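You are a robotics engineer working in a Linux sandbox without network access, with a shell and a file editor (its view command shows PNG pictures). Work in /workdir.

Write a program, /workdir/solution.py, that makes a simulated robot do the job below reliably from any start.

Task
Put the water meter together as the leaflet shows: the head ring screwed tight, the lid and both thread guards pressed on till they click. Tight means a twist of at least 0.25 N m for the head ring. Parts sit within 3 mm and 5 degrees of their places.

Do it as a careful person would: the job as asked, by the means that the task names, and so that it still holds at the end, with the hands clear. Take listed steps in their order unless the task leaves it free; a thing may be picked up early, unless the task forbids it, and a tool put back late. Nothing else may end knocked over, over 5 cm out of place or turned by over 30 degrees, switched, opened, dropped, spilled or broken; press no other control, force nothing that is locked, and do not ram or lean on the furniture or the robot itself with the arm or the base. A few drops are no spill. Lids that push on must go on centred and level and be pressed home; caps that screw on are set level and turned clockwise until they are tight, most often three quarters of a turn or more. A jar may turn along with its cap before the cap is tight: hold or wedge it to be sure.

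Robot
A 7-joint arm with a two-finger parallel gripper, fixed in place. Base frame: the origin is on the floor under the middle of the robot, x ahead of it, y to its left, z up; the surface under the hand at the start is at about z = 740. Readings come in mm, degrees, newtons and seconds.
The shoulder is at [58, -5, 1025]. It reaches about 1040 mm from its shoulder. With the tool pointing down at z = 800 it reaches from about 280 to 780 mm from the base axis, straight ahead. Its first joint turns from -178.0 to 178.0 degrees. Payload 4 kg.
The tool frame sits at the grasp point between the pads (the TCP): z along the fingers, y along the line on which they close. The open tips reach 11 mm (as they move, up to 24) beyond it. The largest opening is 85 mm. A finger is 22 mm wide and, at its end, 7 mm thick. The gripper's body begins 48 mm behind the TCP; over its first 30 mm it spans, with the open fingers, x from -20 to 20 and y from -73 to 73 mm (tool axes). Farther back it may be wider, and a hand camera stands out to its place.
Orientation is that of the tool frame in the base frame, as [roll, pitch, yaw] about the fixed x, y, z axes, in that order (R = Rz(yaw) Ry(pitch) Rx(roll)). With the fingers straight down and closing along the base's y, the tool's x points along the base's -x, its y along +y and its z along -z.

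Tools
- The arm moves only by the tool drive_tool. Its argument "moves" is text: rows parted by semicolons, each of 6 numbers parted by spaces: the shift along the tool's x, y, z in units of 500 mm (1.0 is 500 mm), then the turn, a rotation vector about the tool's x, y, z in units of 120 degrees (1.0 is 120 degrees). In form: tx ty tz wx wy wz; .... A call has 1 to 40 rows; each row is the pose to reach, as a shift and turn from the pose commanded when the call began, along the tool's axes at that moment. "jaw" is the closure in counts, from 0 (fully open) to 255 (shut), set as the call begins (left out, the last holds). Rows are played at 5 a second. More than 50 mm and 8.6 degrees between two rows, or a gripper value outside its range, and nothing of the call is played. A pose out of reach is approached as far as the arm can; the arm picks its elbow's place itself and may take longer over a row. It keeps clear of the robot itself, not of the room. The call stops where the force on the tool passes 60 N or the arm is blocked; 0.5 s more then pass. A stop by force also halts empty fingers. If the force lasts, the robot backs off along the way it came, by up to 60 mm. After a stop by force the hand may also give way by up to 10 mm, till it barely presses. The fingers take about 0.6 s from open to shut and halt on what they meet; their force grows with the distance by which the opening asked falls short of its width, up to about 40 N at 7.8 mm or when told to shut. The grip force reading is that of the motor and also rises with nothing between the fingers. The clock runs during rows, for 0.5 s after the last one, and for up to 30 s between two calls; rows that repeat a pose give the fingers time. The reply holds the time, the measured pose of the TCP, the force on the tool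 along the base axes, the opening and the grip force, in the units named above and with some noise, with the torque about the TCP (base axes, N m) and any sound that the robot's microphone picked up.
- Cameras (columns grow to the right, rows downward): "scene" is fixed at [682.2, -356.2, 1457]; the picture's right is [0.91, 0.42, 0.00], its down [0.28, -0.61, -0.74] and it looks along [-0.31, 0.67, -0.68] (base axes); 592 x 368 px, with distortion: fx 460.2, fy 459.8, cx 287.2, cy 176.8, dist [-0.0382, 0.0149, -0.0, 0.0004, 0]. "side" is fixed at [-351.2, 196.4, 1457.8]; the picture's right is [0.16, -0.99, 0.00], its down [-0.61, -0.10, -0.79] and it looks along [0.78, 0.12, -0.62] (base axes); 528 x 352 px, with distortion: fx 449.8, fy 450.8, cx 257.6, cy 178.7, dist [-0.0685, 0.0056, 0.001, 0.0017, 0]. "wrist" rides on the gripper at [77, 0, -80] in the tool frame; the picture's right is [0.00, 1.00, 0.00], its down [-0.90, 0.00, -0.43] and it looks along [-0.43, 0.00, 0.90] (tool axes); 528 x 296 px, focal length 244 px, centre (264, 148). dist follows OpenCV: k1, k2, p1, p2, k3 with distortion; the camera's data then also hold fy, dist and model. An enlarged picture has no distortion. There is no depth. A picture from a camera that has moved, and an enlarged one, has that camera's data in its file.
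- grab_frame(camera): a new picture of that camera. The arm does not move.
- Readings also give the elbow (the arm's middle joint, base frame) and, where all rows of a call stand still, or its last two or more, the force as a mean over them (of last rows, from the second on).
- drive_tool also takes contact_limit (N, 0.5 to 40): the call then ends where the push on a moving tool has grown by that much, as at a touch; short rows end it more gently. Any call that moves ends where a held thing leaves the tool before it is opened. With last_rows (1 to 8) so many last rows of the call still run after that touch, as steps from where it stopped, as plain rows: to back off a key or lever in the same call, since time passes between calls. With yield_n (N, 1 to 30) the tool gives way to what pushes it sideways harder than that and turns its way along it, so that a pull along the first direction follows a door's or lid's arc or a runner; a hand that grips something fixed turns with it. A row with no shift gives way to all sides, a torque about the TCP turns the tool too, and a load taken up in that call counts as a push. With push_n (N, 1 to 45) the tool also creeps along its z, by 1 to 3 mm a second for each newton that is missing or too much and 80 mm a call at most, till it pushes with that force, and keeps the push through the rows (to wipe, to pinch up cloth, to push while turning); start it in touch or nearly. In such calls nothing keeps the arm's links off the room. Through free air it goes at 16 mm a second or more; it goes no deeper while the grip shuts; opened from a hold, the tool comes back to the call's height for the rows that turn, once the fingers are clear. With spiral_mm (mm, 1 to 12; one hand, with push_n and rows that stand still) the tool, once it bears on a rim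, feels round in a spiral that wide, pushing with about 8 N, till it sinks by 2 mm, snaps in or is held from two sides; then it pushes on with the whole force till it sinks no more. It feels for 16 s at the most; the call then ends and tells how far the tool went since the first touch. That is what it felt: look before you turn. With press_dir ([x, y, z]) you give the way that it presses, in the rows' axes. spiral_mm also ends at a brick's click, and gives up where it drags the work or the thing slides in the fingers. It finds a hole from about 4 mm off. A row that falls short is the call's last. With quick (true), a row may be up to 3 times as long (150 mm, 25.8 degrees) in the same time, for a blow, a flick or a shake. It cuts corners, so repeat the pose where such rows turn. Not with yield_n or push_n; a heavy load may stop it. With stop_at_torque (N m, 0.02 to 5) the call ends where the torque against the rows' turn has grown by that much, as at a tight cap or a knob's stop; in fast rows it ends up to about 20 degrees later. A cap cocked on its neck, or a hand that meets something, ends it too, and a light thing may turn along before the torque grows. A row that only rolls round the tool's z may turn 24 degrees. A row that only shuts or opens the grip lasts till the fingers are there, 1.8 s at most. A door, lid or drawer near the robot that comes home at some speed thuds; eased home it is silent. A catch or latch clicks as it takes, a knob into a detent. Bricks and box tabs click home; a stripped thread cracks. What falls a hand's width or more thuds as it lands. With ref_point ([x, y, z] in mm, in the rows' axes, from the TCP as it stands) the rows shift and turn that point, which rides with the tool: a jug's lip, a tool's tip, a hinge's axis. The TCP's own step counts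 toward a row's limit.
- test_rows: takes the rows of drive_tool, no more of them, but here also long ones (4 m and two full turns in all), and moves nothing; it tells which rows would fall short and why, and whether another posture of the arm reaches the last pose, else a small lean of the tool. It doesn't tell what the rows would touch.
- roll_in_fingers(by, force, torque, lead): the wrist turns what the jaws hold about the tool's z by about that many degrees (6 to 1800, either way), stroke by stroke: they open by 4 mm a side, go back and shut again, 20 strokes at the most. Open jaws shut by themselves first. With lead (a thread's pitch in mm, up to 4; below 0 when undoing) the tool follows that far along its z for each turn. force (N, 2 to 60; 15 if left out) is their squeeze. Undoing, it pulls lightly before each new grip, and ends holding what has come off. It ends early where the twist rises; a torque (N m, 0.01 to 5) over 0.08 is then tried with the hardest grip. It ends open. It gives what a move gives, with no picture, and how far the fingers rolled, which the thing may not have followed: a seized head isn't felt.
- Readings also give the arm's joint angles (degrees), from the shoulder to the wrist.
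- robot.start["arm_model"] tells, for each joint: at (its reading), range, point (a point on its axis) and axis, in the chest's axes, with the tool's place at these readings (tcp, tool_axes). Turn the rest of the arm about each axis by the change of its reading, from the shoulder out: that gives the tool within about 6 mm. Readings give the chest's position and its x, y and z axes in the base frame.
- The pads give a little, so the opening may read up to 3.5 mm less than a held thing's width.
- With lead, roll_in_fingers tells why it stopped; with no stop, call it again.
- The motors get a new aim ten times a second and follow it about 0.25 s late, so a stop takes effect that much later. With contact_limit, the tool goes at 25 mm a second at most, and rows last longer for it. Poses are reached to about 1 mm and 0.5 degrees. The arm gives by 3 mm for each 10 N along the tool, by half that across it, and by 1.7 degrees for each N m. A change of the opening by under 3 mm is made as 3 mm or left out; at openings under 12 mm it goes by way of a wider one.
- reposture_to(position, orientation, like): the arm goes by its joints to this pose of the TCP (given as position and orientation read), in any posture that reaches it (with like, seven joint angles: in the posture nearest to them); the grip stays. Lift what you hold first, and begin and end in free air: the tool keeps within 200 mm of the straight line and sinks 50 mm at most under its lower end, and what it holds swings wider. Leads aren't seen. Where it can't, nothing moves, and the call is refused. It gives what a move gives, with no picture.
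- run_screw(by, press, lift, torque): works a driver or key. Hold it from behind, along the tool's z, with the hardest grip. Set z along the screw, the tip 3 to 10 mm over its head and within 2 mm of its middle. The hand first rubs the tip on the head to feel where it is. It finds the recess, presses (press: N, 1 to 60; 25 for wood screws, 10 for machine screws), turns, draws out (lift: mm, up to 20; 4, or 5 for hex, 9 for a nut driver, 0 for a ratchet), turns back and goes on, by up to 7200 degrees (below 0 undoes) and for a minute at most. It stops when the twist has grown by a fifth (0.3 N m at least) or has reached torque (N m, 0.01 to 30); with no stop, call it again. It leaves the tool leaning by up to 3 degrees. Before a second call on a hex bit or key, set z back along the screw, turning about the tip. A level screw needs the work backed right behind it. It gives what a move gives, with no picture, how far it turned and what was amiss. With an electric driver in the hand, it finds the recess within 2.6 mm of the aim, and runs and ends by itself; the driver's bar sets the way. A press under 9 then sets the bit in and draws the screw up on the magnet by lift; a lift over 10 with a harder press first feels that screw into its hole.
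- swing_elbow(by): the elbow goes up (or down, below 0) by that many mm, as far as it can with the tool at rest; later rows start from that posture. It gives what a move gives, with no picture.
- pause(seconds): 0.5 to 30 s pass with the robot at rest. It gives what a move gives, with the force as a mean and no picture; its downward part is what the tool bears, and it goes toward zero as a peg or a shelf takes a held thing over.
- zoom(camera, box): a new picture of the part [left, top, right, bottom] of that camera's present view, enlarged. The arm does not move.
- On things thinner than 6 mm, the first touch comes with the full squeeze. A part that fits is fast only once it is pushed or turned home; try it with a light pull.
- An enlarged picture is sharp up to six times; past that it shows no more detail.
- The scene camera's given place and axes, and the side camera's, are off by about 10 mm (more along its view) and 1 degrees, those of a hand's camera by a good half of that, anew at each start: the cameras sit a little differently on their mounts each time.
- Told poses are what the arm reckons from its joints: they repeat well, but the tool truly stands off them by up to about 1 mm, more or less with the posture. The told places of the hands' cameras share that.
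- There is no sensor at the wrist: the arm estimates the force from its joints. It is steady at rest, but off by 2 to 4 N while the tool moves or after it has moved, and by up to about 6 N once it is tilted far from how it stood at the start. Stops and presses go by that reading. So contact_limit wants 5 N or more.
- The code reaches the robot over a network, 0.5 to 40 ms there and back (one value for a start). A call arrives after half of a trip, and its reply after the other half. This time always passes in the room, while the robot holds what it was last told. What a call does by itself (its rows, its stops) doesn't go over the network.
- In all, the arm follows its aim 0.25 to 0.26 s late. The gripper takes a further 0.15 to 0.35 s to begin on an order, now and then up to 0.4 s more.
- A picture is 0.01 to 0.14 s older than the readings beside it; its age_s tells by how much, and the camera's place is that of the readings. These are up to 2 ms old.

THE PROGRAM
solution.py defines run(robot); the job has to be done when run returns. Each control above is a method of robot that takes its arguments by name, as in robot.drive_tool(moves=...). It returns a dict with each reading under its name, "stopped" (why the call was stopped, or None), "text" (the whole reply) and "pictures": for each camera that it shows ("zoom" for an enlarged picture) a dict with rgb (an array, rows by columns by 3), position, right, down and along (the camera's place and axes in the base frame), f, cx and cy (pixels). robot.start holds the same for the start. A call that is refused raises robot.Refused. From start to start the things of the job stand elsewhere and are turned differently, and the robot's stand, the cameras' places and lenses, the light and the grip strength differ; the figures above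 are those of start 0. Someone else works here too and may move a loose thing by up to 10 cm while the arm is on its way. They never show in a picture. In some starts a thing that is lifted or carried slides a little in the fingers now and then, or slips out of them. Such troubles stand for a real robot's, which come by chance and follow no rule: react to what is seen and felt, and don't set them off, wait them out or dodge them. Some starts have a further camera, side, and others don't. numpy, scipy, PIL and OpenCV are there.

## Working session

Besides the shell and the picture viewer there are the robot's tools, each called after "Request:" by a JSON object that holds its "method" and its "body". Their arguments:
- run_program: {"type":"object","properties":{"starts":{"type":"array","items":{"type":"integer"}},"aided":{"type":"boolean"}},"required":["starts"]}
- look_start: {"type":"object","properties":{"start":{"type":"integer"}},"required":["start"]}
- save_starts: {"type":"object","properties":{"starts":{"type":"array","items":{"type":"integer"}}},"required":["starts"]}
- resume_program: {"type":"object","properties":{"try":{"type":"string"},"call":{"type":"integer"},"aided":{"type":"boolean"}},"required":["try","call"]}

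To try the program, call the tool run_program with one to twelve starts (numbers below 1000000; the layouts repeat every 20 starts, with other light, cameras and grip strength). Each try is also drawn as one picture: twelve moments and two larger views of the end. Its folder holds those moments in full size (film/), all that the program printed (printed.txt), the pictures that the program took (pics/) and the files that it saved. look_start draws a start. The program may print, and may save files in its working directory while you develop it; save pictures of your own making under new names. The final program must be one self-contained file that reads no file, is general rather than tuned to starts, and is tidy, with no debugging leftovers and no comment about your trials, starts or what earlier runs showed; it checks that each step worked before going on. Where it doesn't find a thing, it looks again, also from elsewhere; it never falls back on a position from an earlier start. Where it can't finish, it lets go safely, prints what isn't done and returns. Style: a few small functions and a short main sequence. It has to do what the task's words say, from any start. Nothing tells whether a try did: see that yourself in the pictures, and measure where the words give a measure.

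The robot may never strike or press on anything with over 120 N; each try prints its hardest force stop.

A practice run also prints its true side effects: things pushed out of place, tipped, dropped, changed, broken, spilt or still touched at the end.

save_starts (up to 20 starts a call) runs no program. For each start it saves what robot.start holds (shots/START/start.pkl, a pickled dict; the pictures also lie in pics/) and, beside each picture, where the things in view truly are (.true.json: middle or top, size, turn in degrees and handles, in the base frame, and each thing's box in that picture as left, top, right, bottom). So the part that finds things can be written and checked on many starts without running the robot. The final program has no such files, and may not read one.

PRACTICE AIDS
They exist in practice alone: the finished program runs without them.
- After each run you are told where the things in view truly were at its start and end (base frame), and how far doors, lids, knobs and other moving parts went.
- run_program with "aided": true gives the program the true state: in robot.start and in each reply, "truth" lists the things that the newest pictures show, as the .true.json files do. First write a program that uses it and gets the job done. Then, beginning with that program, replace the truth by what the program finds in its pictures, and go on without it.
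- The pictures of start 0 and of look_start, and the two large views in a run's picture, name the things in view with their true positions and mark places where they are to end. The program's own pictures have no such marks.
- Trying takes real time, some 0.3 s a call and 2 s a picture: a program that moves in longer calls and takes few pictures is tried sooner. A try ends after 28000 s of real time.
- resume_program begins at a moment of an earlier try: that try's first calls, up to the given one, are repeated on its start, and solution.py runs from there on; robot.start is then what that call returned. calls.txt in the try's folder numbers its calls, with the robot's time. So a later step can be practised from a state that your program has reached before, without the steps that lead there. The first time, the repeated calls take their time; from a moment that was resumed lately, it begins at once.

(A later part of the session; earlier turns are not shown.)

```bash
cd /workdir; cat runs/043_start1905/printed.txt; ls runs/043_start1905 runs/043_start1905/film; ls runs/043_start1905/pics | wc -l; sed -n 150,330p runs/043_start1905/calls.txt | cut -c1-150
```

```text
Stopped, because the dial register does not stand up. Not fitted: dial register, seal ring, head ring, dial lid, thread guard, second thread guard
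runs/043_start1905:
calls.txt
film
film.png
pics
printed.txt
solution.py

runs/043_start1905/film:
00_0s.png
01_55s.png
02_128s.png
03_213s.png
04_430s.png
05_680s.png
06_944s.png
07_1167s.png
08_1599s.png
09_1977s.png
10_2570s.png
11_2829s.png
750
150 206.6 s drive_tool
151 206.7 s test_rows
152 207.8 s drive_tool
153 212.8 s drive_tool
154 214.0 s drive_tool
155 215.2 s drive_tool
156 216.3 s drive_tool
157 218.0 s drive_tool
158 218.9 s drive_tool
159 220.4 s drive_tool
160 224.9 s drive_tool
161 224.9 s grab_frame
162 225.0 s zoom
163 237.1 s drive_tool
164 237.2 s zoom
165 244.6 s drive_tool
166 246.9 s drive_tool
167 248.2 s drive_tool
168 248.3 s zoom
169 250.7 s drive_tool
170 250.7 s zoom
171 252.7 s drive_tool
172 252.7 s zoom
173 254.2 s drive_tool
174 254.8 s test_rows
175 254.8 s test_rows
176 256.0 s drive_tool
177 260.7 s drive_tool
178 262.0 s drive_tool
179 263.1 s drive_tool
180 264.2 s drive_tool
181 265.9 s drive_tool
182 267.4 s drive_tool
183 271.1 s drive_tool
184 274.4 s drive_tool
185 274.4 s grab_frame
186 274.5 s zoom
187 285.4 s drive_tool
188 285.4 s zoom
189 293.5 s drive_tool
190 298.6 s drive_tool
191 300.1 s drive_tool
192 300.1 s zoom
193 302.6 s drive_tool
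194 302.6 s zoom
195 304.6 s drive_tool
196 304.7 s zoom
197 306.6 s drive_tool
198 306.8 s test_rows
199 308.5 s drive_tool
200 313.4 s drive_tool
201 314.7 s drive_tool
202 315.8 s drive_tool
203 316.9 s drive_tool
204 318.7 s drive_tool
205 319.6 s drive_tool
206 321.1 s drive_tool
207 325.6 s drive_tool
208 325.6 s grab_frame
209 325.7 s zoom
210 337.2 s drive_tool
211 337.2 s zoom
212 344.4 s drive_tool
213 346.7 s drive_tool
214 348.0 s drive_tool
215 348.0 s zoom
216 350.5 s drive_tool
217 350.5 s zoom
218 352.5 s drive_tool
219 352.5 s zoom
220 354.0 s drive_tool
221 354.6 s test_rows
222 355.7 s drive_tool
223 359.4 s drive_tool
224 363.1 s drive_tool
225 364.4 s drive_tool
226 365.5 s drive_tool
227 366.6 s drive_tool
228 368.3 s drive_tool
229 369.9 s drive_tool
230 373.4 s drive_tool
231 373.4 s grab_frame
232 373.4 s zoom
233 382.9 s drive_tool
234 382.9 s zoom
235 389.2 s drive_tool
236 394.1 s drive_tool
237 395.6 s drive_tool
238 395.6 s zoom
239 398.1 s drive_tool
240 398.1 s zoom
241 400.1 s drive_tool
242 400.1 s zoom
243 402.1 s drive_tool
244 402.2 s test_rows
245 403.3 s drive_tool
246 408.0 s drive_tool
247 409.3 s drive_tool
248 410.6 s drive_tool
249 411.7 s drive_tool
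250 413.4 s drive_tool
251 414.3 s drive_tool
252 415.6 s drive_tool
253 419.1 s drive_tool
254 419.2 s grab_frame
255 419.2 s zoom
256 429.6 s drive_tool
257 433.5 s drive_tool
258 433.5 s zoom
259 440.6 s drive_tool
260 442.9 s drive_tool
261 444.3 s drive_tool
262 444.3 s zoom
263 446.7 s drive_tool
264 446.7 s zoom
265 448.7 s drive_tool
266 448.7 s zoom
267 449.9 s drive_tool
268 450.4 s test_rows
269 451.6 s drive_tool
270 456.1 s drive_tool
271 460.4 s drive_tool
272 461.7 s drive_tool
273 462.8 s drive_tool
274 463.9 s drive_tool
275 465.6 s drive_tool
276 466.9 s drive_tool
277 468.4 s drive_tool
278 471.9 s drive_tool
279 473.1 s drive_tool
280 473.1 s zoom
281 475.8 s drive_tool
282 475.8 s grab_frame
283 475.9 s zoom
284 485.9 s drive_tool
285 485.9 s zoom
286 492.7 s drive_tool
287 497.6 s drive_tool
288 499.1 s drive_tool
289 499.1 s zoom
290 501.5 s drive_tool
291 501.5 s zoom
292 503.5 s drive_tool
293 503.5 s zoom
294 505.4 s drive_tool
295 505.5 s test_rows
296 506.6 s drive_tool
297 511.4 s drive_tool
298 512.6 s drive_tool
299 513.7 s drive_tool
300 514.9 s drive_tool
301 516.6 s drive_tool
302 517.5 s drive_tool
303 518.8 s drive_tool
304 522.3 s drive_tool
305 522.3 s grab_frame
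306 522.4 s zoom
307 531.9 s drive_tool
308 535.8 s drive_tool
309 535.8 s zoom
310 541.5 s drive_tool
311 544.5 s drive_tool
312 545.9 s drive_tool
313 545.9 s zoom
314 548.4 s drive_tool
315 548.4 s zoom
316 550.4 s drive_tool
317 550.4 s zoom
318 552.3 s drive_tool
319 552.8 s test_rows
320 553.9 s drive_tool
321 558.5 s drive_tool
322 562.8 s drive_tool
323 564.0 s drive_tool
324 565.3 s drive_tool
325 566.4 s drive_tool
326 568.1 s drive_tool
327 569.6 s drive_tool
328 573.0 s drive_tool
329 573.0 s grab_frame
330 573.0 s zoom
```

View /workdir/runs/043_start1905/film.png

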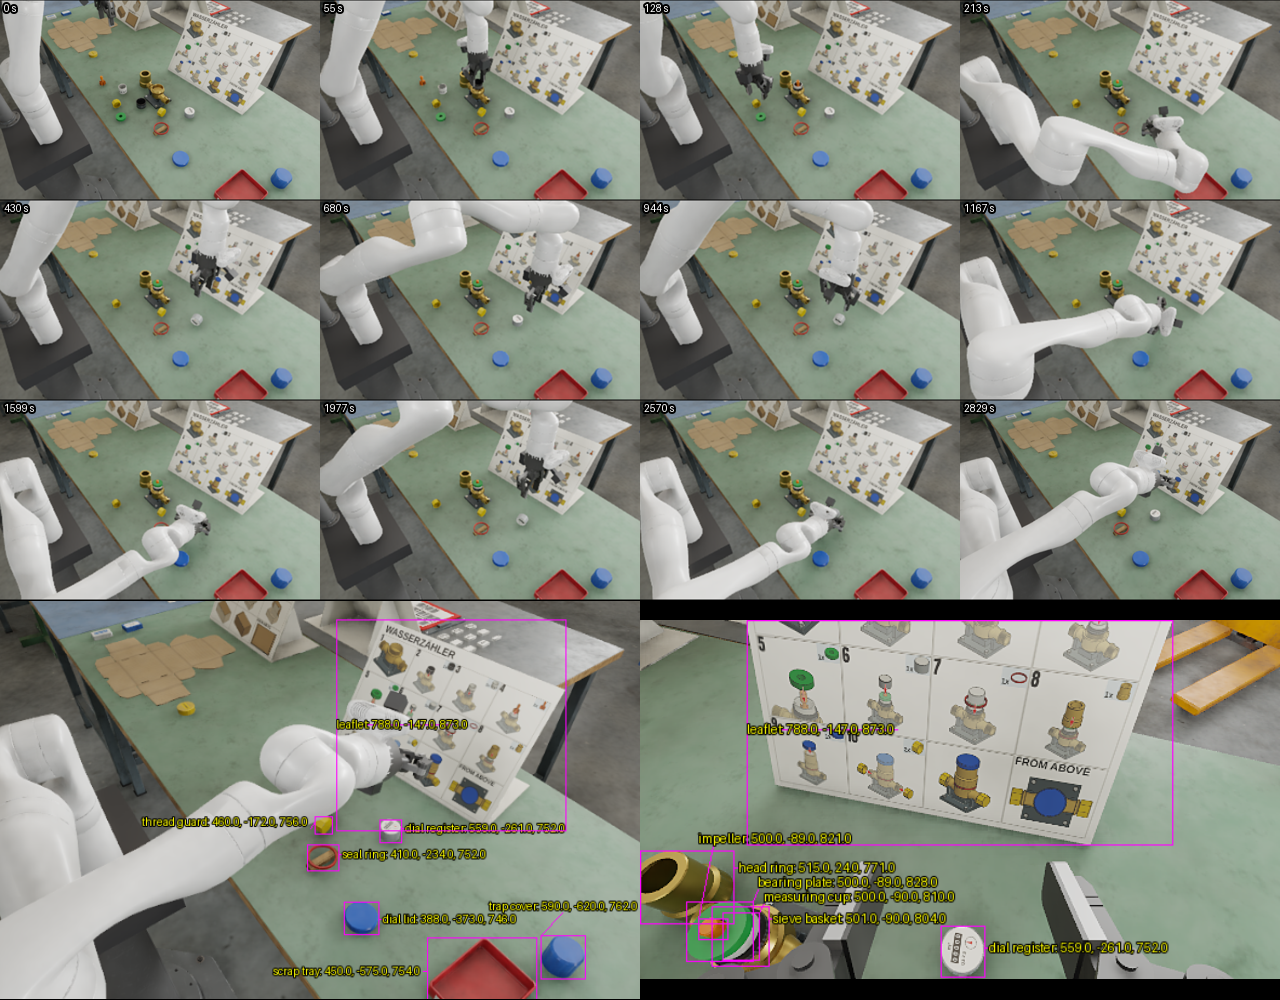

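```bash
cd /workdir; ls dev; cat dev/build.sh; wc -l dev/*.py
```

```text
base0.py
build.sh
c1.py
dr.sh
e1.py
e2.py
e3.py
e4.py
e5.py
e6.py
ed.py
fit0.py
fl.sh
hook.py
lg.sh
m1.py
m2.py
m3.py
m4.py
m5.py
mont.py
off.py
p1_motion.py
p2_vision.py
p3_fit.py
p4_eye.py
p5_parts.py
p6_bench.py
p7_steps.py
sf.py
sm.sh
state.sh
sx.py
t1.py
t10.py
t11.py
t12.py
t13.py
t2.py
t20.py
t21.py
t22.py
t23.py
t24.py
t25.out
t25.py
t26.py
t27.py
t28.py
t29.py
t3.py
t30.py
t4.py
t5.py
t6.py
t7.py
t8.py
t9.py
tune.py
x_1.py
x_2.py
x_3.py
x_4.py
x_5.py
x_6.py
x_7.py
x_collect.py
x_lib.py
x_log.py
x_res.py
x_state.py
#!/bin/bash
cd /workdir/dev; if [ -n "$1" ]; then cat p[0-9]*.py hook.py "$@" > ../solution.py; else cat p[0-9]*.py > ../solution.py; fi; python3 -m py_compile ../solution.py && wc -l ../solution.py
    44 dev/base0.py
    21 dev/c1.py
    64 dev/e1.py
    68 dev/e2.py
   408 dev/e3.py
    38 dev/e4.py
     8 dev/e5.py
   122 dev/e6.py
     4 dev/ed.py
    64 dev/fit0.py
    25 dev/hook.py
    23 dev/m1.py
    24 dev/m2.py
     6 dev/m3.py
     7 dev/m4.py
    15 dev/m5.py
    13 dev/mont.py
    21 dev/off.py
   265 dev/p1_motion.py
   112 dev/p2_vision.py
   217 dev/p3_fit.py
    93 dev/p4_eye.py
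   172 dev/p5_parts.py
   249 dev/p6_bench.py
   426 dev/p7_steps.py
    12 dev/sf.py
     5 dev/sx.py
     7 dev/t1.py
    21 dev/t10.py
    12 dev/t11.py
    10 dev/t12.py
     5 dev/t13.py
    16 dev/t2.py
    15 dev/t20.py
    28 dev/t21.py
    10 dev/t22.py
    10 dev/t23.py
     9 dev/t24.py
    25 dev/t25.py
    17 dev/t26.py
     9 dev/t27.py
    17 dev/t28.py
    14 dev/t29.py
    38 dev/t3.py
    15 dev/t30.py
    43 dev/t4.py
    13 dev/t5.py
    11 dev/t6.py
    19 dev/t7.py
    11 dev/t8.py
    25 dev/t9.py
    34 dev/tune.py
    86 dev/x_1.py
    35 dev/x_2.py
    10 dev/x_3.py
    43 dev/x_4.py
    18 dev/x_5.py
    12 dev/x_6.py
    14 dev/x_7.py
    24 dev/x_collect.py
    99 dev/x_lib.py
    54 dev/x_log.py
    10 dev/x_res.py
     1 dev/x_state.py
  3366 total
--- session 3
impeller has 7 vanes (model added). seal tips must go 3 below foot. seal drop can end cocked (24 deg) on rim.
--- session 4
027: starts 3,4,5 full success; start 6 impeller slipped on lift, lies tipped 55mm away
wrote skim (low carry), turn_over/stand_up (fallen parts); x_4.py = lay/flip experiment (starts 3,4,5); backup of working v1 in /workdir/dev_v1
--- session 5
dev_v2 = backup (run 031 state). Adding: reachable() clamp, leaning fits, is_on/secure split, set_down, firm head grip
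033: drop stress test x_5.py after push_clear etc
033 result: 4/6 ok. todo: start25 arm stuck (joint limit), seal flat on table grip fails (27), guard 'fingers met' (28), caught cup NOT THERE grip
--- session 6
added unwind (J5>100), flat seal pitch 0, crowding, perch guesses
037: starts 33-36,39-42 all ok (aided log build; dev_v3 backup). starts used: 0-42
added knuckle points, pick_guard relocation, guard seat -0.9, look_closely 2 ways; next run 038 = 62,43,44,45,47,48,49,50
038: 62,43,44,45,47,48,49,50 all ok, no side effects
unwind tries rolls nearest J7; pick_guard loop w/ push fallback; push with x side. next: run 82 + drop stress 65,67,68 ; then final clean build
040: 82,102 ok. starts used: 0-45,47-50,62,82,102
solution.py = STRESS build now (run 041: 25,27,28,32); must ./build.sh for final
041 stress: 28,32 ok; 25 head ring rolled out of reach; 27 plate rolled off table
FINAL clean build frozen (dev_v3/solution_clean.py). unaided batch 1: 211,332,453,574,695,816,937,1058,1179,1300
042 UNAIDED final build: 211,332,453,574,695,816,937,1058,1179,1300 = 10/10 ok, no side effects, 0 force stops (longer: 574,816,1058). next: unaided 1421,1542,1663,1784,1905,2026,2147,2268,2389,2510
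```

```bash
cd /workdir; sed -n 118,150p runs/043_start1905/calls.txt | cut -c1-150; ls runs/043_start1905/pics | grep png | sed -n 1,60p | tr '\n' ' '; cat dev/p5_parts.py
```

```text
118 147.4 s zoom
119 148.4 s drive_tool
120 151.1 s drive_tool
121 152.2 s drive_tool
122 153.9 s drive_tool
123 155.0 s drive_tool
124 156.3 s drive_tool
125 156.3 s zoom
126 157.6 s drive_tool
127 161.5 s drive_tool
128 163.1 s drive_tool
129 163.1 s zoom
130 165.4 s drive_tool
131 165.4 s zoom
132 166.4 s drive_tool
133 168.1 s drive_tool
134 170.4 s drive_tool
135 171.9 s drive_tool
136 171.9 s zoom
137 174.3 s drive_tool
138 174.4 s grab_frame
139 174.5 s zoom
140 185.9 s drive_tool
141 185.9 s zoom
142 194.1 s drive_tool
143 199.3 s drive_tool
144 200.8 s drive_tool
145 200.8 s zoom
146 203.3 s drive_tool
147 203.3 s zoom
148 205.3 s drive_tool
149 205.3 s zoom
150 206.6 s drive_tool
000_scene.png 000_side.png 000_wrist.png 002_wrist.png 003_zoom.png 006_zoom.png 008_zoom.png 011_zoom.png 013_zoom.png 016_zoom.png 018_zoom.png 021_wrist.png 023_wrist.png 024_zoom.png 025_zoom.png 026_zoom.png 027_zoom.png 028_zoom.png 029_zoom.png 030_zoom.png 031_zoom.png 032_zoom.png 033_zoom.png 034_zoom.png 038_zoom.png 041_zoom.png 043_zoom.png 049_zoom.png 051_zoom.png 053_zoom.png 062_zoom.png 067_zoom.png 069_zoom.png 072_zoom.png 078_zoom.png 080_zoom.png 083_zoom.png 091_zoom.png 095_zoom.png 097_zoom.png 099_zoom.png 1001_wrist.png 1002_zoom.png 1006_zoom.png 1010_zoom.png 1012_zoom.png 1014_zoom.png 1026_wrist.png 1027_zoom.png 1029_zoom.png 1033_zoom.png 1035_zoom.png 1037_zoom.png 1049_wrist.png 1050_zoom.png 1054_zoom.png 1058_zoom.png 1060_zoom.png 1062_zoom.png 106_zoom.png 

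# ---------------------------------------------------------------- the parts

@dataclass(eq=False)
class Part:
    name: str
    colour: str
    shape: Round
    radius: float  # at its widest
    width: float  # between the fingers
    grip: float  # height of the fingertips over its foot
    seat: float  # height of its foot over the table once it is fitted
    entry: float  # how far short of its seat it first meets the meter
    slack: float = 2.5  # how far short of its seat it may stop before it is screwed or pressed
    squeeze: float = 3.0
    pitch: int = 0  # of the hand that holds it; below 0 the hand leans back
    falls: tuple = (-90, -180)  # how far it may lie tipped about its y after a fall

    def middle(self, pose):
        return placed(self.shape.height / 2 * Z, pose)

    def resting(self, place, heading, tip=0):
        """Its pose, tipped by an angle, with the middle over a place and the lowest point level with it."""
        axes = turn(heading * Z) @ turn(tip * Y)
        foot = place - self.middle((np.zeros(3), axes))
        return at_height(foot, place[2] - (self.shape.hull @ axes[2]).min()), axes


SIEVE = Part('sieve basket', 'black', Round([(21, 0), (21, 25)], 19), 21, 42, 17.5, 52, 17)
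CUP = Part('measuring cup', 'white', Round([(18, 0), (18, 31)], 16), 18, 36, 23.5, 55, 22)
IMPELLER = Part('impeller', 'orange', Impeller(), 14.5, 12, 33, 58, 28, falls=(-90,))
PLATE = Part('bearing plate', 'green', Round([(15, 0), (15, 4), (20, 4), (20, 14)], 6.5, 6.5),
             20, 40, 4, 82, 23, falls=(-180,))
REGISTER = Part('dial register', 'white', Round([(20.5, 0), (20.5, 23), (19.5, 24)], socket=8),
                20.5, 41, 6, 96, 9)
SEAL = Part('seal ring', 'red', Round([(28.5, 0), (28.5, 5)], 24.7), 28.5, 6, -3, FLANGE_Z, 64,
            squeeze=6, falls=())
HEAD = Part('head ring', 'gold', Round([(28.5, 0), (28.5, 21.5), (25, 26), (25, 61.7), (24.2, 63)], 16.7, 25),
            28.5, 50, 30, 61, 59, slack=10, squeeze=9, falls=(-95,))
LID = Part('dial lid', 'blue', Round([(28, 0), (28, 10), (26.3, 12)], socket=25.9), 28, 56, 2, 117, 7,
           slack=4, falls=(-180,))
GUARD = Part('thread guard', 'yellow', Guard(), 18, 33, 5, PIPE_Z - 17.4, 14.5,
             slack=12, squeeze=9, pitch=-15, falls=(-90,))
GUARDS = GUARD, replace(GUARD, name='second thread guard')
PARTS = SIEVE, CUP, IMPELLER, PLATE, REGISTER, SEAL, HEAD, LID, *GUARDS
KNOB = Round(IMPELLER.shape.outline[-3:])
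SHAFT = Round([(3.6, 23), (3.6, 32), *KNOB.outline])  # what looks the same however a fallen impeller has rolled
ATTEMPTS = 10
TIGHT = 0.38  # N m, with a margin over the 0.25 that the head ring needs
SEAL_REST = 10.0  # the height of the wooden rest on which the seal is laid out


def spot(view, part, middle, half, least):
    """Places where a patch of the part's colour and size lies on the table, the best first."""
    heights = [SEAL_REST] if part is SEAL else np.array([0.1, 0.5, 0.9]) * part.shape.height
    plans = [Plan(view, at_height(middle, TABLE + height), half, 2.0) for height in heights]
    colour, table = ([plan.draw(mask) for plan in plans] for mask in map(view.mask, (part.colour, 'table')))
    plan = plans[0]
    out = np.hypot(*plan.offsets(part.radius + 22)) - part.radius
    patch, around = out < -1, (out > 8) & (out < 22)
    if part is SEAL:
        patch, around = abs(out + 2) < 3, around | (out < -9)
    score = plan.mean(np.mean(colour, axis=0), patch) - 2 * plan.mean(np.min(colour, axis=0), around)
    score *= np.minimum(plan.mean(np.mean(table, axis=0), around) / 0.5, 1)
    return [at_height(plan.points[cell], TABLE) for cell in plan.peaks(cv2.GaussianBlur(score, (0, 0), 1.5), least)]


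def looks_like(view, part, pose):
    """Whether the part has the right colour; only the register's top has a dark counter."""
    shape = part.shape
    rim = circle((shape.outline[-1, 0] + shape.hole) / 2 if shape.hole else 5, shape.height)[0]
    if part is REGISTER:
        face = np.vstack([circle(r, shape.height)[0] for r in (4, 7, 10, 13)])
        light = view.sample(view.smooth[..., 1], placed(face, pose))
        facing = unit(view.pose()[0] - pose[0]) @ pose[1][:, 2] > 0.4
        if facing and np.percentile(light, 6) > 0.8 * np.median(light):
            return False
        rim = circle(17, shape.height)[0]
    if part is HEAD:
        rim = np.vstack([circle(23, z)[0] for z in (10, 30, 50)])
    if tilt(pose) > 30:
        rim = np.vstack([circle(0.3 * part.radius, z)[0] for z in np.linspace(0, shape.height, 5)])
    return view.sample(view.mask(part.colour), placed(rim, pose)).mean() > 0.3


def right_end(view, part, pose):
    """1 if the end that faces the camera is as plain as it should be, -1 if not, 0 if that can't be told."""
    facing = unit(view.pose()[0] - part.middle(pose)) @ pose[1][:, 2]
    if part not in (SIEVE, CUP, REGISTER, LID) or abs(facing) < 0.35:
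        return 0
    rings = [view.sample(view.smooth.sum(axis=2), placed(circle(radius, part.shape.height * (facing > 0))[0], pose))
             for radius in part.radius * np.array([0.5, 0.62, 0.74, 0.86, 0.945])]
    dark, usual, light = np.percentile(rings[:-1], [4, 50, 96])
    rim = abs(np.median(rings[-1]) - usual) * (part is CUP)
    plain = (usual - dark) + (light - usual) / 2 + rim < 0.16 * usual
    return 1 if plain == ((facing > 0) == (part is LID)) else -1


def shape_in(part, pose):
    return SHAFT if part is IMPELLER and tilt(pose) > 15 else part.shape


def zoom_on(eye, part, middle, margin):
    return eye.zoom(middle, np.hypot(part.radius, part.shape.height / 2) + margin)


def recognise(view, part, guesses, coloured=True):
    """The best fit among (shape, pose, freedom) guesses; it must show its edges, and its colour if asked."""
    fits = good_fits(view, guesses, 0.5 if coloured and part is not SEAL else 0.4)
    return best([(score + 15 * right_end(view, part, pose), pose) for score, pose in fits
                 if not coloured or looks_like(view, part, pose)], f'the {part.name} is not where it was expected')


def measure(eye, part, guess, freedom):
    """Fit the part in an enlarged picture."""
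    view = zoom_on(eye, part, part.middle(guess), max(freedom[:3]) + 4)
    return recognise(view, part, [(shape_in(part, guess), guess, freedom)], coloured=False)


def freedom_of(part, pose, slide, spin, leaning):
    """How a part can slide on the table, and spin where that shows; a leaning one can also rise and tilt."""
    turns = np.maximum(abs(pose[1][2]), leaning) * [1, 1, bool(shape_in(part, pose).period)]
    return np.r_[slide, slide, slide / 2 if leaning else 0.6, spin * turns]


def stable_guesses(part, place, fallen):
    """The ways a part can stand on the table, and the ways it can lie there if it may have fallen."""
    if part is SEAL:
        return [(part.shape, (place + 6 * Z, np.eye(3)), [8, 8, 8, 0, 0, 0])]
    poses = [part.resting(place, heading) for heading in np.arange(0, part.shape.period or 1, 26)]
    for tip in part.falls * fallen:
        headings = range(0, 1 if tip == -180 else 45 if part in GUARDS else 360, 24)
        poses += [moved(part.resting(place, heading, tip), [0, 0, shift, 0, 0, 0])
                  for heading, shift in product(headings, (0, 11) if part is IMPELLER else (0,))]
    return [(shape_in(part, pose), pose, freedom_of(part, pose, 11, 14, False)) for pose in poses]


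def leaning_guesses(part, place, farthest):
    """The ways a part can lean on something, tipped by up to this angle."""
    poses = []
    for tip in np.arange(0, min(farthest, 90 if part in (SEAL, *GUARDS) else 180) + 1, 22.5):
        count = 15 if part in GUARDS else 1 + int(14 * np.sin(np.radians(tip)))
        poses += [part.resting(place, heading, -tip) for heading in np.arange(count) * 360 / count]
    return [(shape_in(part, pose), pose, freedom_of(part, pose, 11, 12, True)) for pose in poses]


def measure_loose(eye, part, place, fallen=False):
    """The pose of a part that stands near this place on the table, or may have fallen there."""
    place = at_height(place, TABLE)
    view = zoom_on(eye, part, place + part.shape.height / 2 * Z, 16)
    guesses = stable_guesses(part, place, fallen)
    return recognise(view, part, guesses + (leaning_guesses(part, place + 2 * Z, 180) if fallen else []))


def rest_direction(eye, pos):
    """The compass direction of the wooden rest under the seal, or None if there is none."""
    view = eye.zoom(pos, 45)
    bar = np.array([[x, y, 3] for x in range(-20, 21, 4) for y in (-4, 0, 4)], float)
    wood = view.mask('wood')
    shares = {angle: view.sample(wood, placed(bar, (pos, turn(angle * Z)))).mean()
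              for angle in range(0, 180, 3)}
    doubled = [2 * angle for angle, share in shares.items() if share > max(0.4, max(shares.values()) - 0.1)]
    return bearing(sum(map(compass, doubled))) / 2 if doubled else None


def mouth_contrast(eye, pose):
    """How plainly a bore shows in the -x end of a guard."""
    view = eye.zoom(pose[0] + 16 * Z, 28)
    end = moved(pose, [-9.5, 0, 16.5, 0, 90, 0])
    rings = [view.sample(view.smooth.sum(axis=2), placed(circle(r, 0)[0], end)) for r in (11.5, 14.8)]
    return float(np.mean(abs(rings[0] - rings[1])))
```

```bash
cd /workdir; cat dev/p2_vision.py dev/p3_fit.py dev/p4_eye.py
```

```text
# ---------------------------------------------------------------- pictures

COLOURS = {  # by lightness and by log(R/G) and log(B/G), each less that of the table
    'table': lambda light, r, b: (light > -0.9) & (abs(r) < 0.12) & (abs(b) < 0.15),
    'wood': lambda light, r, b: (r > 0.15) & (r < 0.6) & (b < -0.1) & (b < -0.45 * r),
    'black': lambda light, r, b: (light < -0.6) & (abs(r) < 0.4) & (abs(b) < 0.45),
    'white': lambda light, r, b: (light > -0.55) & (r + b > 0.18) & (r > 0) & (r < 0.3) & (abs(b - 0.2) < 0.17),
    'paper': lambda light, r, b: (light > 0.0) & (r + b > 0.18),
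    'blue': lambda light, r, b: (b > 0.3) & (r < 0.0),
    'green': lambda light, r, b: (r < -0.22) & (b < -0.08),
    'red': lambda light, r, b: (r > 0.35) & (b > -0.42 * r),
    'orange': lambda light, r, b: (r > 0.38) & (b < -0.42 * r) & (b > -7 * (r - 0.28)),
    'gold': lambda light, r, b: (b < -0.22) & (r > -0.02) & (r < 0.6) & (b < -1.1 * r),
    'brass': lambda light, r, b: (r - b > 0.26) & (r > -0.02) & (b < -0.05) & (r < 0.9),
    'yellow': lambda light, r, b: (b < -0.3) & (r > -0.05 + 0.05 * b) & (r < 0.13 - 0.17 * b),
}


class View:
    """A wrist picture. The mount is the camera's true shift and turn from where it is told."""

    def __init__(self, picture, mount):
        self.rgb, self.mount = picture['rgb'], mount
        self.f, self.centre = picture['f'], np.array([picture['cx'], picture['cy']]) - 0.5
        told = np.column_stack([picture[name] for name in ('right', 'down', 'along')])
        self.told = np.array(picture['position'], float), Rotation.from_matrix(told).as_matrix()
        self.smooth = cv2.GaussianBlur(np.sqrt(self.rgb.astype(np.float32) / 255), (0, 0), 1.0)

    def pose(self, mount=None):
        mount = self.mount if mount is None else mount
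        return self.told[0] + self.told[1] @ mount[:3], self.told[1] @ turn(mount[3:])

    def project(self, points, mount=None):
        eye, axes = self.pose(mount)
        seen = (points - eye) @ axes
        return self.f * seen[..., :2] / np.maximum(seen[..., 2:], 1) + self.centre

    def hit(self, pixels, z):
        """Where the rays through these pixels meet a level plane."""
        eye, axes = self.pose()
        flat = (np.asarray(pixels, float) - self.centre) / self.f
        rays = flat @ axes[:, :2].T + axes[:, 2]
        return eye + rays * (z - eye[2]) / rays[..., 2:]

    def sample(self, image, points):
        return map_coordinates(image, self.project(points)[:, ::-1].T, order=1)

    def tones(self):
        logs = np.log(cv2.GaussianBlur(self.rgb.astype(np.float32), (0, 0), 0.6) + 8)
        return np.dstack([logs[..., 1], logs[..., 0] - logs[..., 1], logs[..., 2] - logs[..., 1]])

    def table_tone(self):
        tones = self.tones()
        light, r, b = tones.transpose(2, 0, 1)
        greenish = (r + b < -0.12) & (abs(r + 0.1) < 0.15) & (b > -0.4) & (light > 4)
        if greenish.sum() < 200:
            return np.array([4.9, -0.12, -0.19])
        return np.median(tones[greenish & (r + b <= np.median((r + b)[greenish]))], axis=0)

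    def mask(self, colour):
        if not hasattr(self, 'relative'):
            self.relative = (self.tones() - self.table_tone()).transpose(2, 0, 1)
        return COLOURS[colour](*self.relative).astype(np.float32)


class Plan:
    """A square of a level plane, on which a picture is seen as from straight above."""

    def __init__(self, view, middle, half, cell):
        steps = np.arange(-half, half + cell, cell)
        self.points = middle + steps[None, :, None] * X + steps[:, None, None] * Y
        self.pixels = view.project(self.points).astype(np.float32)
        self.cell = cell

    def draw(self, image):
        return cv2.remap(image, self.pixels, None, cv2.INTER_LINEAR)

    def offsets(self, half):
        steps = np.arange(-(half // self.cell), half // self.cell + 1) * self.cell
        return np.meshgrid(steps, steps)

    @staticmethod
    def mean(layer, region):
        return cv2.filter2D(layer, -1, region.astype(np.float32) / region.sum())

    def peaks(self, score, least):
        highest = (score == maximum_filter(score, int(30 / self.cell))) & (score > least)
        return sorted(zip(*np.nonzero(highest)), key=lambda cell: -score[cell])


def spot_housings(view, middle, half):
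    """Brass discs with a pipe on either side, as (score, pose), the best first."""
    plan = Plan(view, at_height(middle, TABLE + 42), half, 2.5)
    brass = plan.draw(view.mask('brass'))
    x, y = plan.offsets(82)
    body = np.hypot(x, y) - 28
    disc = plan.mean(brass, body < -3)
    rows, columns = np.nonzero(disc > 0.7)
    if not len(rows):
        return []
    crop = np.s_[max(rows.min() - 35, 0):rows.max() + 35, max(columns.min() - 35, 0):columns.max() + 35]
    scores, angles = [], range(0, 180, 6)
    for angle in angles:
        along, across = np.tensordot(turn(Z * angle)[:2, :2].T, [x, y], 1)
        gap = np.minimum(body, np.maximum(abs(along) - 66, abs(across) - 14))
        pipes = [plan.mean(brass[crop], (gap < -1) & (side * along > 36)) for side in (1, -1)]
        scores.append(np.minimum(*pipes) * disc[crop] - plan.mean(brass[crop], (gap > 3) & (gap < 14)))
    score, which = np.max(scores, axis=0), np.argmax(scores, axis=0)
    return [(score[cell], (at_height(plan.points[crop][cell], TABLE), turn(Z * angles[which[cell]])))
            for cell in plan.peaks(score, 0.4)]


# ---------------------------------------------------------------- fitting shapes to edges

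def circle(radius, z, count=48):
    angles = (np.arange(count) + 0.5) * 2 * np.pi / count
    out = np.outer(np.cos(angles), X) + np.outer(np.sin(angles), Y)
    return radius * out + z * Z, np.cross(Z, out)


def line(a, b):
    count = max(2, int(length(b - a) / 2.5))
    return np.linspace(a, b, count + 2)[1:-1], np.tile(unit(b - a), (count, 1))


def flanks(a, b, radius, eye):
    """The two outlines of a cylinder from a to b."""
    axis = unit(b - a)
    to_eye = eye - a - axis * ((eye - a) @ axis)
    if length(to_eye) < 1.5 * radius:
        return []
    near = radius / length(to_eye)
    side = np.cross(axis, unit(to_eye)) * np.sqrt(1 - near ** 2)
    return [line(a + radius * out, b + radius * out)
            for out in (near * unit(to_eye) + side, near * unit(to_eye) - side)]


class Round:
    """A turned shape: its outline as (radius, z) from the foot up, and the holes in its top and foot."""

    period = 0  # the spin after which it looks the same again

    def __init__(self, outline, hole=0.0, socket=0.0):
        self.outline, self.hole, self.socket = np.array(outline, float), hole, socket
        self.radius, self.height = self.outline.max(axis=0)
        self.hull = np.vstack([circle(r * share, z, 16)[0] for r, z in self.outline for share in (1, 0.4)])

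    def curves(self, eye):
        curves = [circle(r, z) for r, z in self.outline]
        curves += [circle(r, z) for r, z in ((self.hole, self.height), (self.socket, 0)) if r]
        for (r, z), (r1, z1) in zip(self.outline, self.outline[1:]):
            if r == r1 and z1 - z > 6:
                curves += flanks(z * Z, z1 * Z, r, eye)
        return curves

    def above(self, z):
        """What shows of the shape when it is sunk by z into another."""
        return Round([(r, max(h, z)) for r, h in self.outline], self.hole)

    def width(self, points):
        return np.hypot(points[..., 0], points[..., 1])

    def edges(self, eye):
        """Points and tangents of the edges that an eye at this place in the shape's frame sees."""
        points, tangents = map(np.vstack, zip(*self.curves(eye)))
        rays = points[:, None] + unit(eye - points)[:, None] * np.arange(0.7, 90, 0.7)[:, None]
        outer = np.interp(rays[..., 2], *self.outline.T[::-1], left=0, right=0)
        seen = (self.width(rays) >= outer - 0.1).all(axis=1)
        return points[seen], tangents[seen]


class Housing(Round):
    """The meter's body; its pipes run along x."""

    def __init__(self):
        super().__init__([(28.55, 51), (28.55, FLANGE_Z), (24.04, FLANGE_Z), (24.04, RIM_Z)], 22.05)

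    def curves(self, eye):
        curves = [circle(28.55, FLANGE_Z), circle(24.04, RIM_Z), circle(22.05, RIM_Z)]
        for way in (X, -X):
            for start, end, radius in ((34, 46, 12.5), (46, 51, 15.0), (51, 65, 12.67)):
                curves += flanks(way * start + PIPE_Z * Z, way * end + PIPE_Z * Z, radius, eye)
        return curves


class Impeller(Round):
    """Seven vanes on a shaft with a knob."""

    period = 360 / 7

    def __init__(self):
        super().__init__([(14.3, 0), (14.3, 19), (4.8, 19), (4.8, 32), (6, 32), (6, 46), (5, 47)])

    def width(self, points):
        radius = super().width(points)
        aside = radius * np.sin(abs(np.angle((points[..., 0] + 1j * points[..., 1]) ** 7)) / 7)
        return np.where((aside > 0.7) & (radius > 4.8) & (points[..., 2] < 19), 99, radius)

    def curves(self, eye):
        curves = [circle(r, z, 24) for r, z in self.outline[-3:]] + flanks(32 * Z, 46 * Z, 6, eye)
        for vane, y in product(range(7), (-0.7, 0.7)):
            corners = np.array([[5, y, 19], [14.3, y, 19], [14.3, y, 0], [5, y, 0]]) @ turn(vane * self.period * Z)
            curves += [line(a, b) for a, b in zip(corners, corners[1:])]
        return curves


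class Guard(Round):
    """An eight-sided cap that lies on a flat, open towards +x."""

    period = 180
    MOUTH = np.array([9.5, 0, 16.5]), turn(-90 * Y)

    def __init__(self):
        super().__init__([(16.5, 0), (16.5, 18), (15.5, 19)])
        self.height, self.hull = 33.0, placed(self.hull, self.MOUTH)

    def width(self, points):
        x, y = abs(points[..., 0]), abs(points[..., 1])
        return np.maximum(np.maximum(x, y), (x + y) / np.sqrt(2))

    def curves(self, eye):
        corners = circle(1 / np.cos(np.pi / 8), 0, 8)[0]
        loops = [corners * r + z * Z for r, z in self.outline]
        curves = [line(a, b) for loop in loops for a, b in zip(loop, np.roll(loop, 1, axis=0))]
        return curves + [line(a, b) for a, b in zip(loops[0], loops[1])]

    def edges(self, eye):
        points, tangents = super().edges((eye - self.MOUTH[0]) @ self.MOUTH[1])
        return placed(points, self.MOUTH), tangents @ self.MOUTH[1].T


HOUSING = Housing()


class Edges:
    """How strongly a picture changes across each edge of a shape, near where that should lie."""

    def __init__(self, view, shape, pose, reach):
        eye = view.pose()[0]
        points, tangents = shape.edges((eye - pose[0]) @ pose[1])
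        pixels = view.project(placed(points, pose))
        along = unit(view.project(placed(points + 0.1 * tangents, pose)) - pixels)
        self.scale = view.f / length(placed(points, pose).mean(axis=0) - eye)
        apart = np.unique(np.round(pixels / self.scale), axis=0, return_index=True)[1]
        inside = apart[((pixels[apart] > 3) & (pixels[apart] < np.array(view.rgb.shape[1::-1]) - 4)).all(axis=1)]
        if len(inside) < 20:
            raise Trouble('a thing is out of view')
        self.view, self.points, self.pixels = view, points[inside], pixels[inside]
        self.normals = along[inside, ::-1] * [1, -1]
        self.steps = np.arange(-np.ceil(reach * self.scale) - 2, np.ceil(reach * self.scale) + 2.1, 0.5)
        across = self.pixels[:, None] + self.normals[:, None] * self.steps[:, None]
        samples = np.float32([across + along[inside, None] * s for s in (-1.5, 0, 1.5)])
        colours = np.mean([[map_coordinates(view.smooth[..., c], grid[..., ::-1].T, order=1, mode='nearest').T
                            for c in range(3)] for grid in samples], axis=0)
        self.slope = np.linalg.norm(np.gradient(colours, 0.5, axis=2), axis=0)
        self.crest = (self.slope == maximum_filter(self.slope, (1, 5))) & (self.slope > 0.007)
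        self.crest[:, [0, -1]] = False
        self.snap(reach)

    def offsets(self, pose, mount=None):
        """How far, in pixels, this pose puts the edges from where they were looked for."""
        return ((self.view.project(placed(self.points, pose), mount) - self.pixels) * self.normals).sum(1)

    def snap(self, reach):
        """Choose for each point the strong, near edge."""
        worth = self.crest * np.minimum(self.slope, 0.03) * np.exp(-(self.steps / self.scale / reach) ** 2)
        chosen = np.clip(worth.argmax(axis=1), 1, len(self.steps) - 2)
        a, b, c = (self.slope[np.arange(len(chosen)), chosen + k] for k in (-1, 0, 1))
        self.found = worth.max(axis=1) > 0
        self.at = self.steps[chosen] + self.found * 0.25 * (a - c) / np.minimum(a - 2 * b + c, -1e-9)

    def misses(self, pose, mount=None):
        return ((self.offsets(pose, mount) - self.at) / self.scale)[self.found]

    def support(self, pose):
        return float((abs(self.misses(pose)) < 0.3).sum() / len(self.points))

    def search(self, pose_after, freedom):
        """The change of pose, on a grid, that puts most points on edges."""
        for coarse in np.arange(1, 6, 0.25):
            counts = np.minimum(freedom / np.repeat([0.6, 2.0], 3) / coarse, 14).astype(int)
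            if np.prod(2 * counts + 1) < 90000 / coarse:
                break
        grid = np.stack(np.meshgrid(*[np.arange(-n, n + 1) * f / max(n, 1) for n, f in zip(counts, freedom)]), -1)
        grid = grid.reshape(-1, 6)
        rates = np.array([self.offsets(pose_after(0.1 * e)) / 0.1 for e in np.eye(6)])
        worth = np.float32(self.crest * np.minimum(self.slope, 0.03))
        blur = self.scale * np.sqrt(coarse)
        worth = cv2.GaussianBlur(worth, (int(3 * blur) * 2 + 1, 1), 0.7 * blur)
        cells = np.clip(np.float32(grid) @ np.float32(2 * rates) + len(self.steps) / 2, 0, len(self.steps) - 1)
        score = worth[np.arange(len(worth)), cells.astype(int)].mean(axis=1)
        return grid[np.argmax(score * (1 - 0.03 * ((grid / freedom) ** 2).sum(axis=1)))]


def fit(view, shape, guess, freedom):
    """Fit a pose within about `freedom` (three shifts, three turns) of the guess."""
    def pose_after(change):
        return nudged(guess, change, shape.height / 2)

    freedom = np.maximum(np.array(freedom, float), 1e-3)
    reach = length(freedom[:3]) + np.radians(freedom[3:].max()) * shape.radius + 1
    change = Edges(view, shape, guess, reach).search(pose_after, freedom)
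    for reach in (1.0, 0.6, 0.4):
        edges = Edges(view, shape, pose_after(change), reach)
        soft = reach / 2
        change = least_squares(lambda c: np.r_[soft * np.arctan(edges.misses(pose_after(c)) / soft), c / freedom],
                               change, x_scale=freedom, max_nfev=12).x
    return pose_after(change), edges


def good_fits(view, guesses, least):
    """Fit (shape, pose, freedom) guesses; give (score, pose) where this share of the edges is in place."""
    fits = []
    for guess in guesses:
        with suppress(Trouble):
            pose, edges = fit(view, *guess)
            share = edges.support(pose)
            if share >= least:
                fits.append(((share - 0.5) * len(edges.points), pose))
    return fits


def best(scored, why):
    """The thing with the highest score among (score, thing) pairs."""
    if not scored:
        raise Trouble(why)
    return max(scored, key=lambda pair: pair[0])[1]


# ---------------------------------------------------------------- looking

class Eye:
    """The wrist camera, with its mount error once that is measured."""

    def __init__(self, hand):
        self.hand, self.mount = hand, np.zeros(6)
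        self.lens = hand.robot.start['pictures']['wrist']
        self.in_tool = hand.axes.T @ View(self.lens, self.mount).told[1]

    def look(self):
        return View(self.hand.call('grab_frame', camera='wrist')['pictures']['wrist'], self.mount)

    def zoom(self, point, radius):
        """An enlarged picture of what lies within the radius of a point."""
        hand, lens = self.hand, self.lens
        seen = ((point - hand.pos) @ hand.axes - CAMERA_IN_TOOL) @ self.in_tool - self.mount[:3]
        seen = seen @ turn(self.mount[3:])
        size = np.array(lens['rgb'].shape[1::-1])
        half = np.clip(lens['f'] * radius * length(seen) / seen[2] ** 2, 25, size[1] / 2 - 1)
        middle = np.clip(lens['f'] * seen[:2] / seen[2] + [lens['cx'], lens['cy']], half, size - half)
        reply = hand.call('zoom', camera='wrist', box=[int(v) for v in np.r_[middle - half, middle + half]])
        return View(reply['pictures']['zoom'], self.mount)


def vantage(point, heading, distance, behind=0.0):
    """The tool pose that has a point so far ahead of the fingers, leaning as little as it can."""
    axis = np.cross(compass(azimuth(point)), Z)
    for angle in sorted(range(-40, 41, 2), key=abs):
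        axes = tool_axes(heading, axis * angle)
        pos = point - axes @ [behind, 0, distance]
        if in_reach(pos, axes):
            return pos, axes
    raise Trouble('a place is out of reach')


def see_housing(eye, pose):
    """Fit the housing in a new picture."""
    view = eye.zoom(pose[0] + 45 * Z, 80)
    found = spot_housings(view, pose[0], 110)
    if not found:
        raise Trouble('the housing is not in view')
    pos, axes = found[0][1]
    if axes[:, 0] @ pose[1][:, 0] < 0:
        axes = axes @ turn(180 * Z)
    ray = unit(pos + PIPE_Z * Z - view.pose()[0])
    guesses = [(HOUSING, (pos + depth * ray, axes), [8, 8, 6, 0, 0, 6]) for depth in (-14, 0, 14)]
    return view, best(good_fits(view, guesses, 0.42), 'that is not the housing')


def calibrate(eye, pose):
    """See the housing from three sides; that gives its pose and the camera's mount error."""
    heading, sights = bearing(pose[1][:, 0]), []
    for turned, distance, behind in ((0, 170, 30), (0, 60, 0), (-90, 60, 0), (-90, 150, 50),
                                     (-180, 170, -30), (-180, 60, 0)):
        eye.hand.travel(*vantage(pose[0] + FLANGE_Z * Z, heading + turned, distance, behind))
        with suppress(Trouble):
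            sights.append(see_housing(eye, pose))
    if len(sights) < 4:
        raise Trouble('the housing could not be measured')
    views, poses = zip(*sights)
    first = at_height(poses[0][0], TABLE), poses[0][1]

    def housing(x):
        return moved(first, np.array([x[6], x[7], 0, 0, 0, x[8]]))

    x = np.zeros(9)
    for reach in (0.6, 0.6, 0.4):
        edges = [Edges(view, HOUSING, pose, reach) for view, pose in zip(views, poses)]
        x = least_squares(lambda x: np.concatenate([e.misses(housing(x), x[:6]) for e in edges]
                                                   + [x[:6] / [60, 60, 60, 8, 8, 8]]),
                          x, loss='soft_l1', f_scale=0.15).x
        eye.mount[:], poses = x[:6], [housing(x)] * len(views)
    return housing(x)


def find_housing(eye):
    """Look over the table from high up, starting where the scene camera points."""
    hand = eye.hand
    scene = View(hand.robot.start['pictures']['scene'], np.zeros(6))
    middle = scene.hit(scene.centre, TABLE)
    for side, radius in ((0, 400), (25, 400), (-25, 400), (10, 480), (-10, 480), (50, 400), (-50, 400)):
        angle = azimuth(middle) + side
        hand.travel(at_height(SHOULDER + radius * compass(angle), TABLE + 380), tool_axes(angle - 30))
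        for _, guess in spot_housings(eye.look(), middle, 420)[:3]:
            with suppress(Trouble):
                pos, axes = see_housing(eye, guess)[1]
                heading = bearing(axes[:, 0])
                heading += 180 * (roll_at(pos, heading) < 0)
                return calibrate(eye, (at_height(pos, TABLE), turn(heading * Z)))
    raise Trouble('the housing was not found')
```

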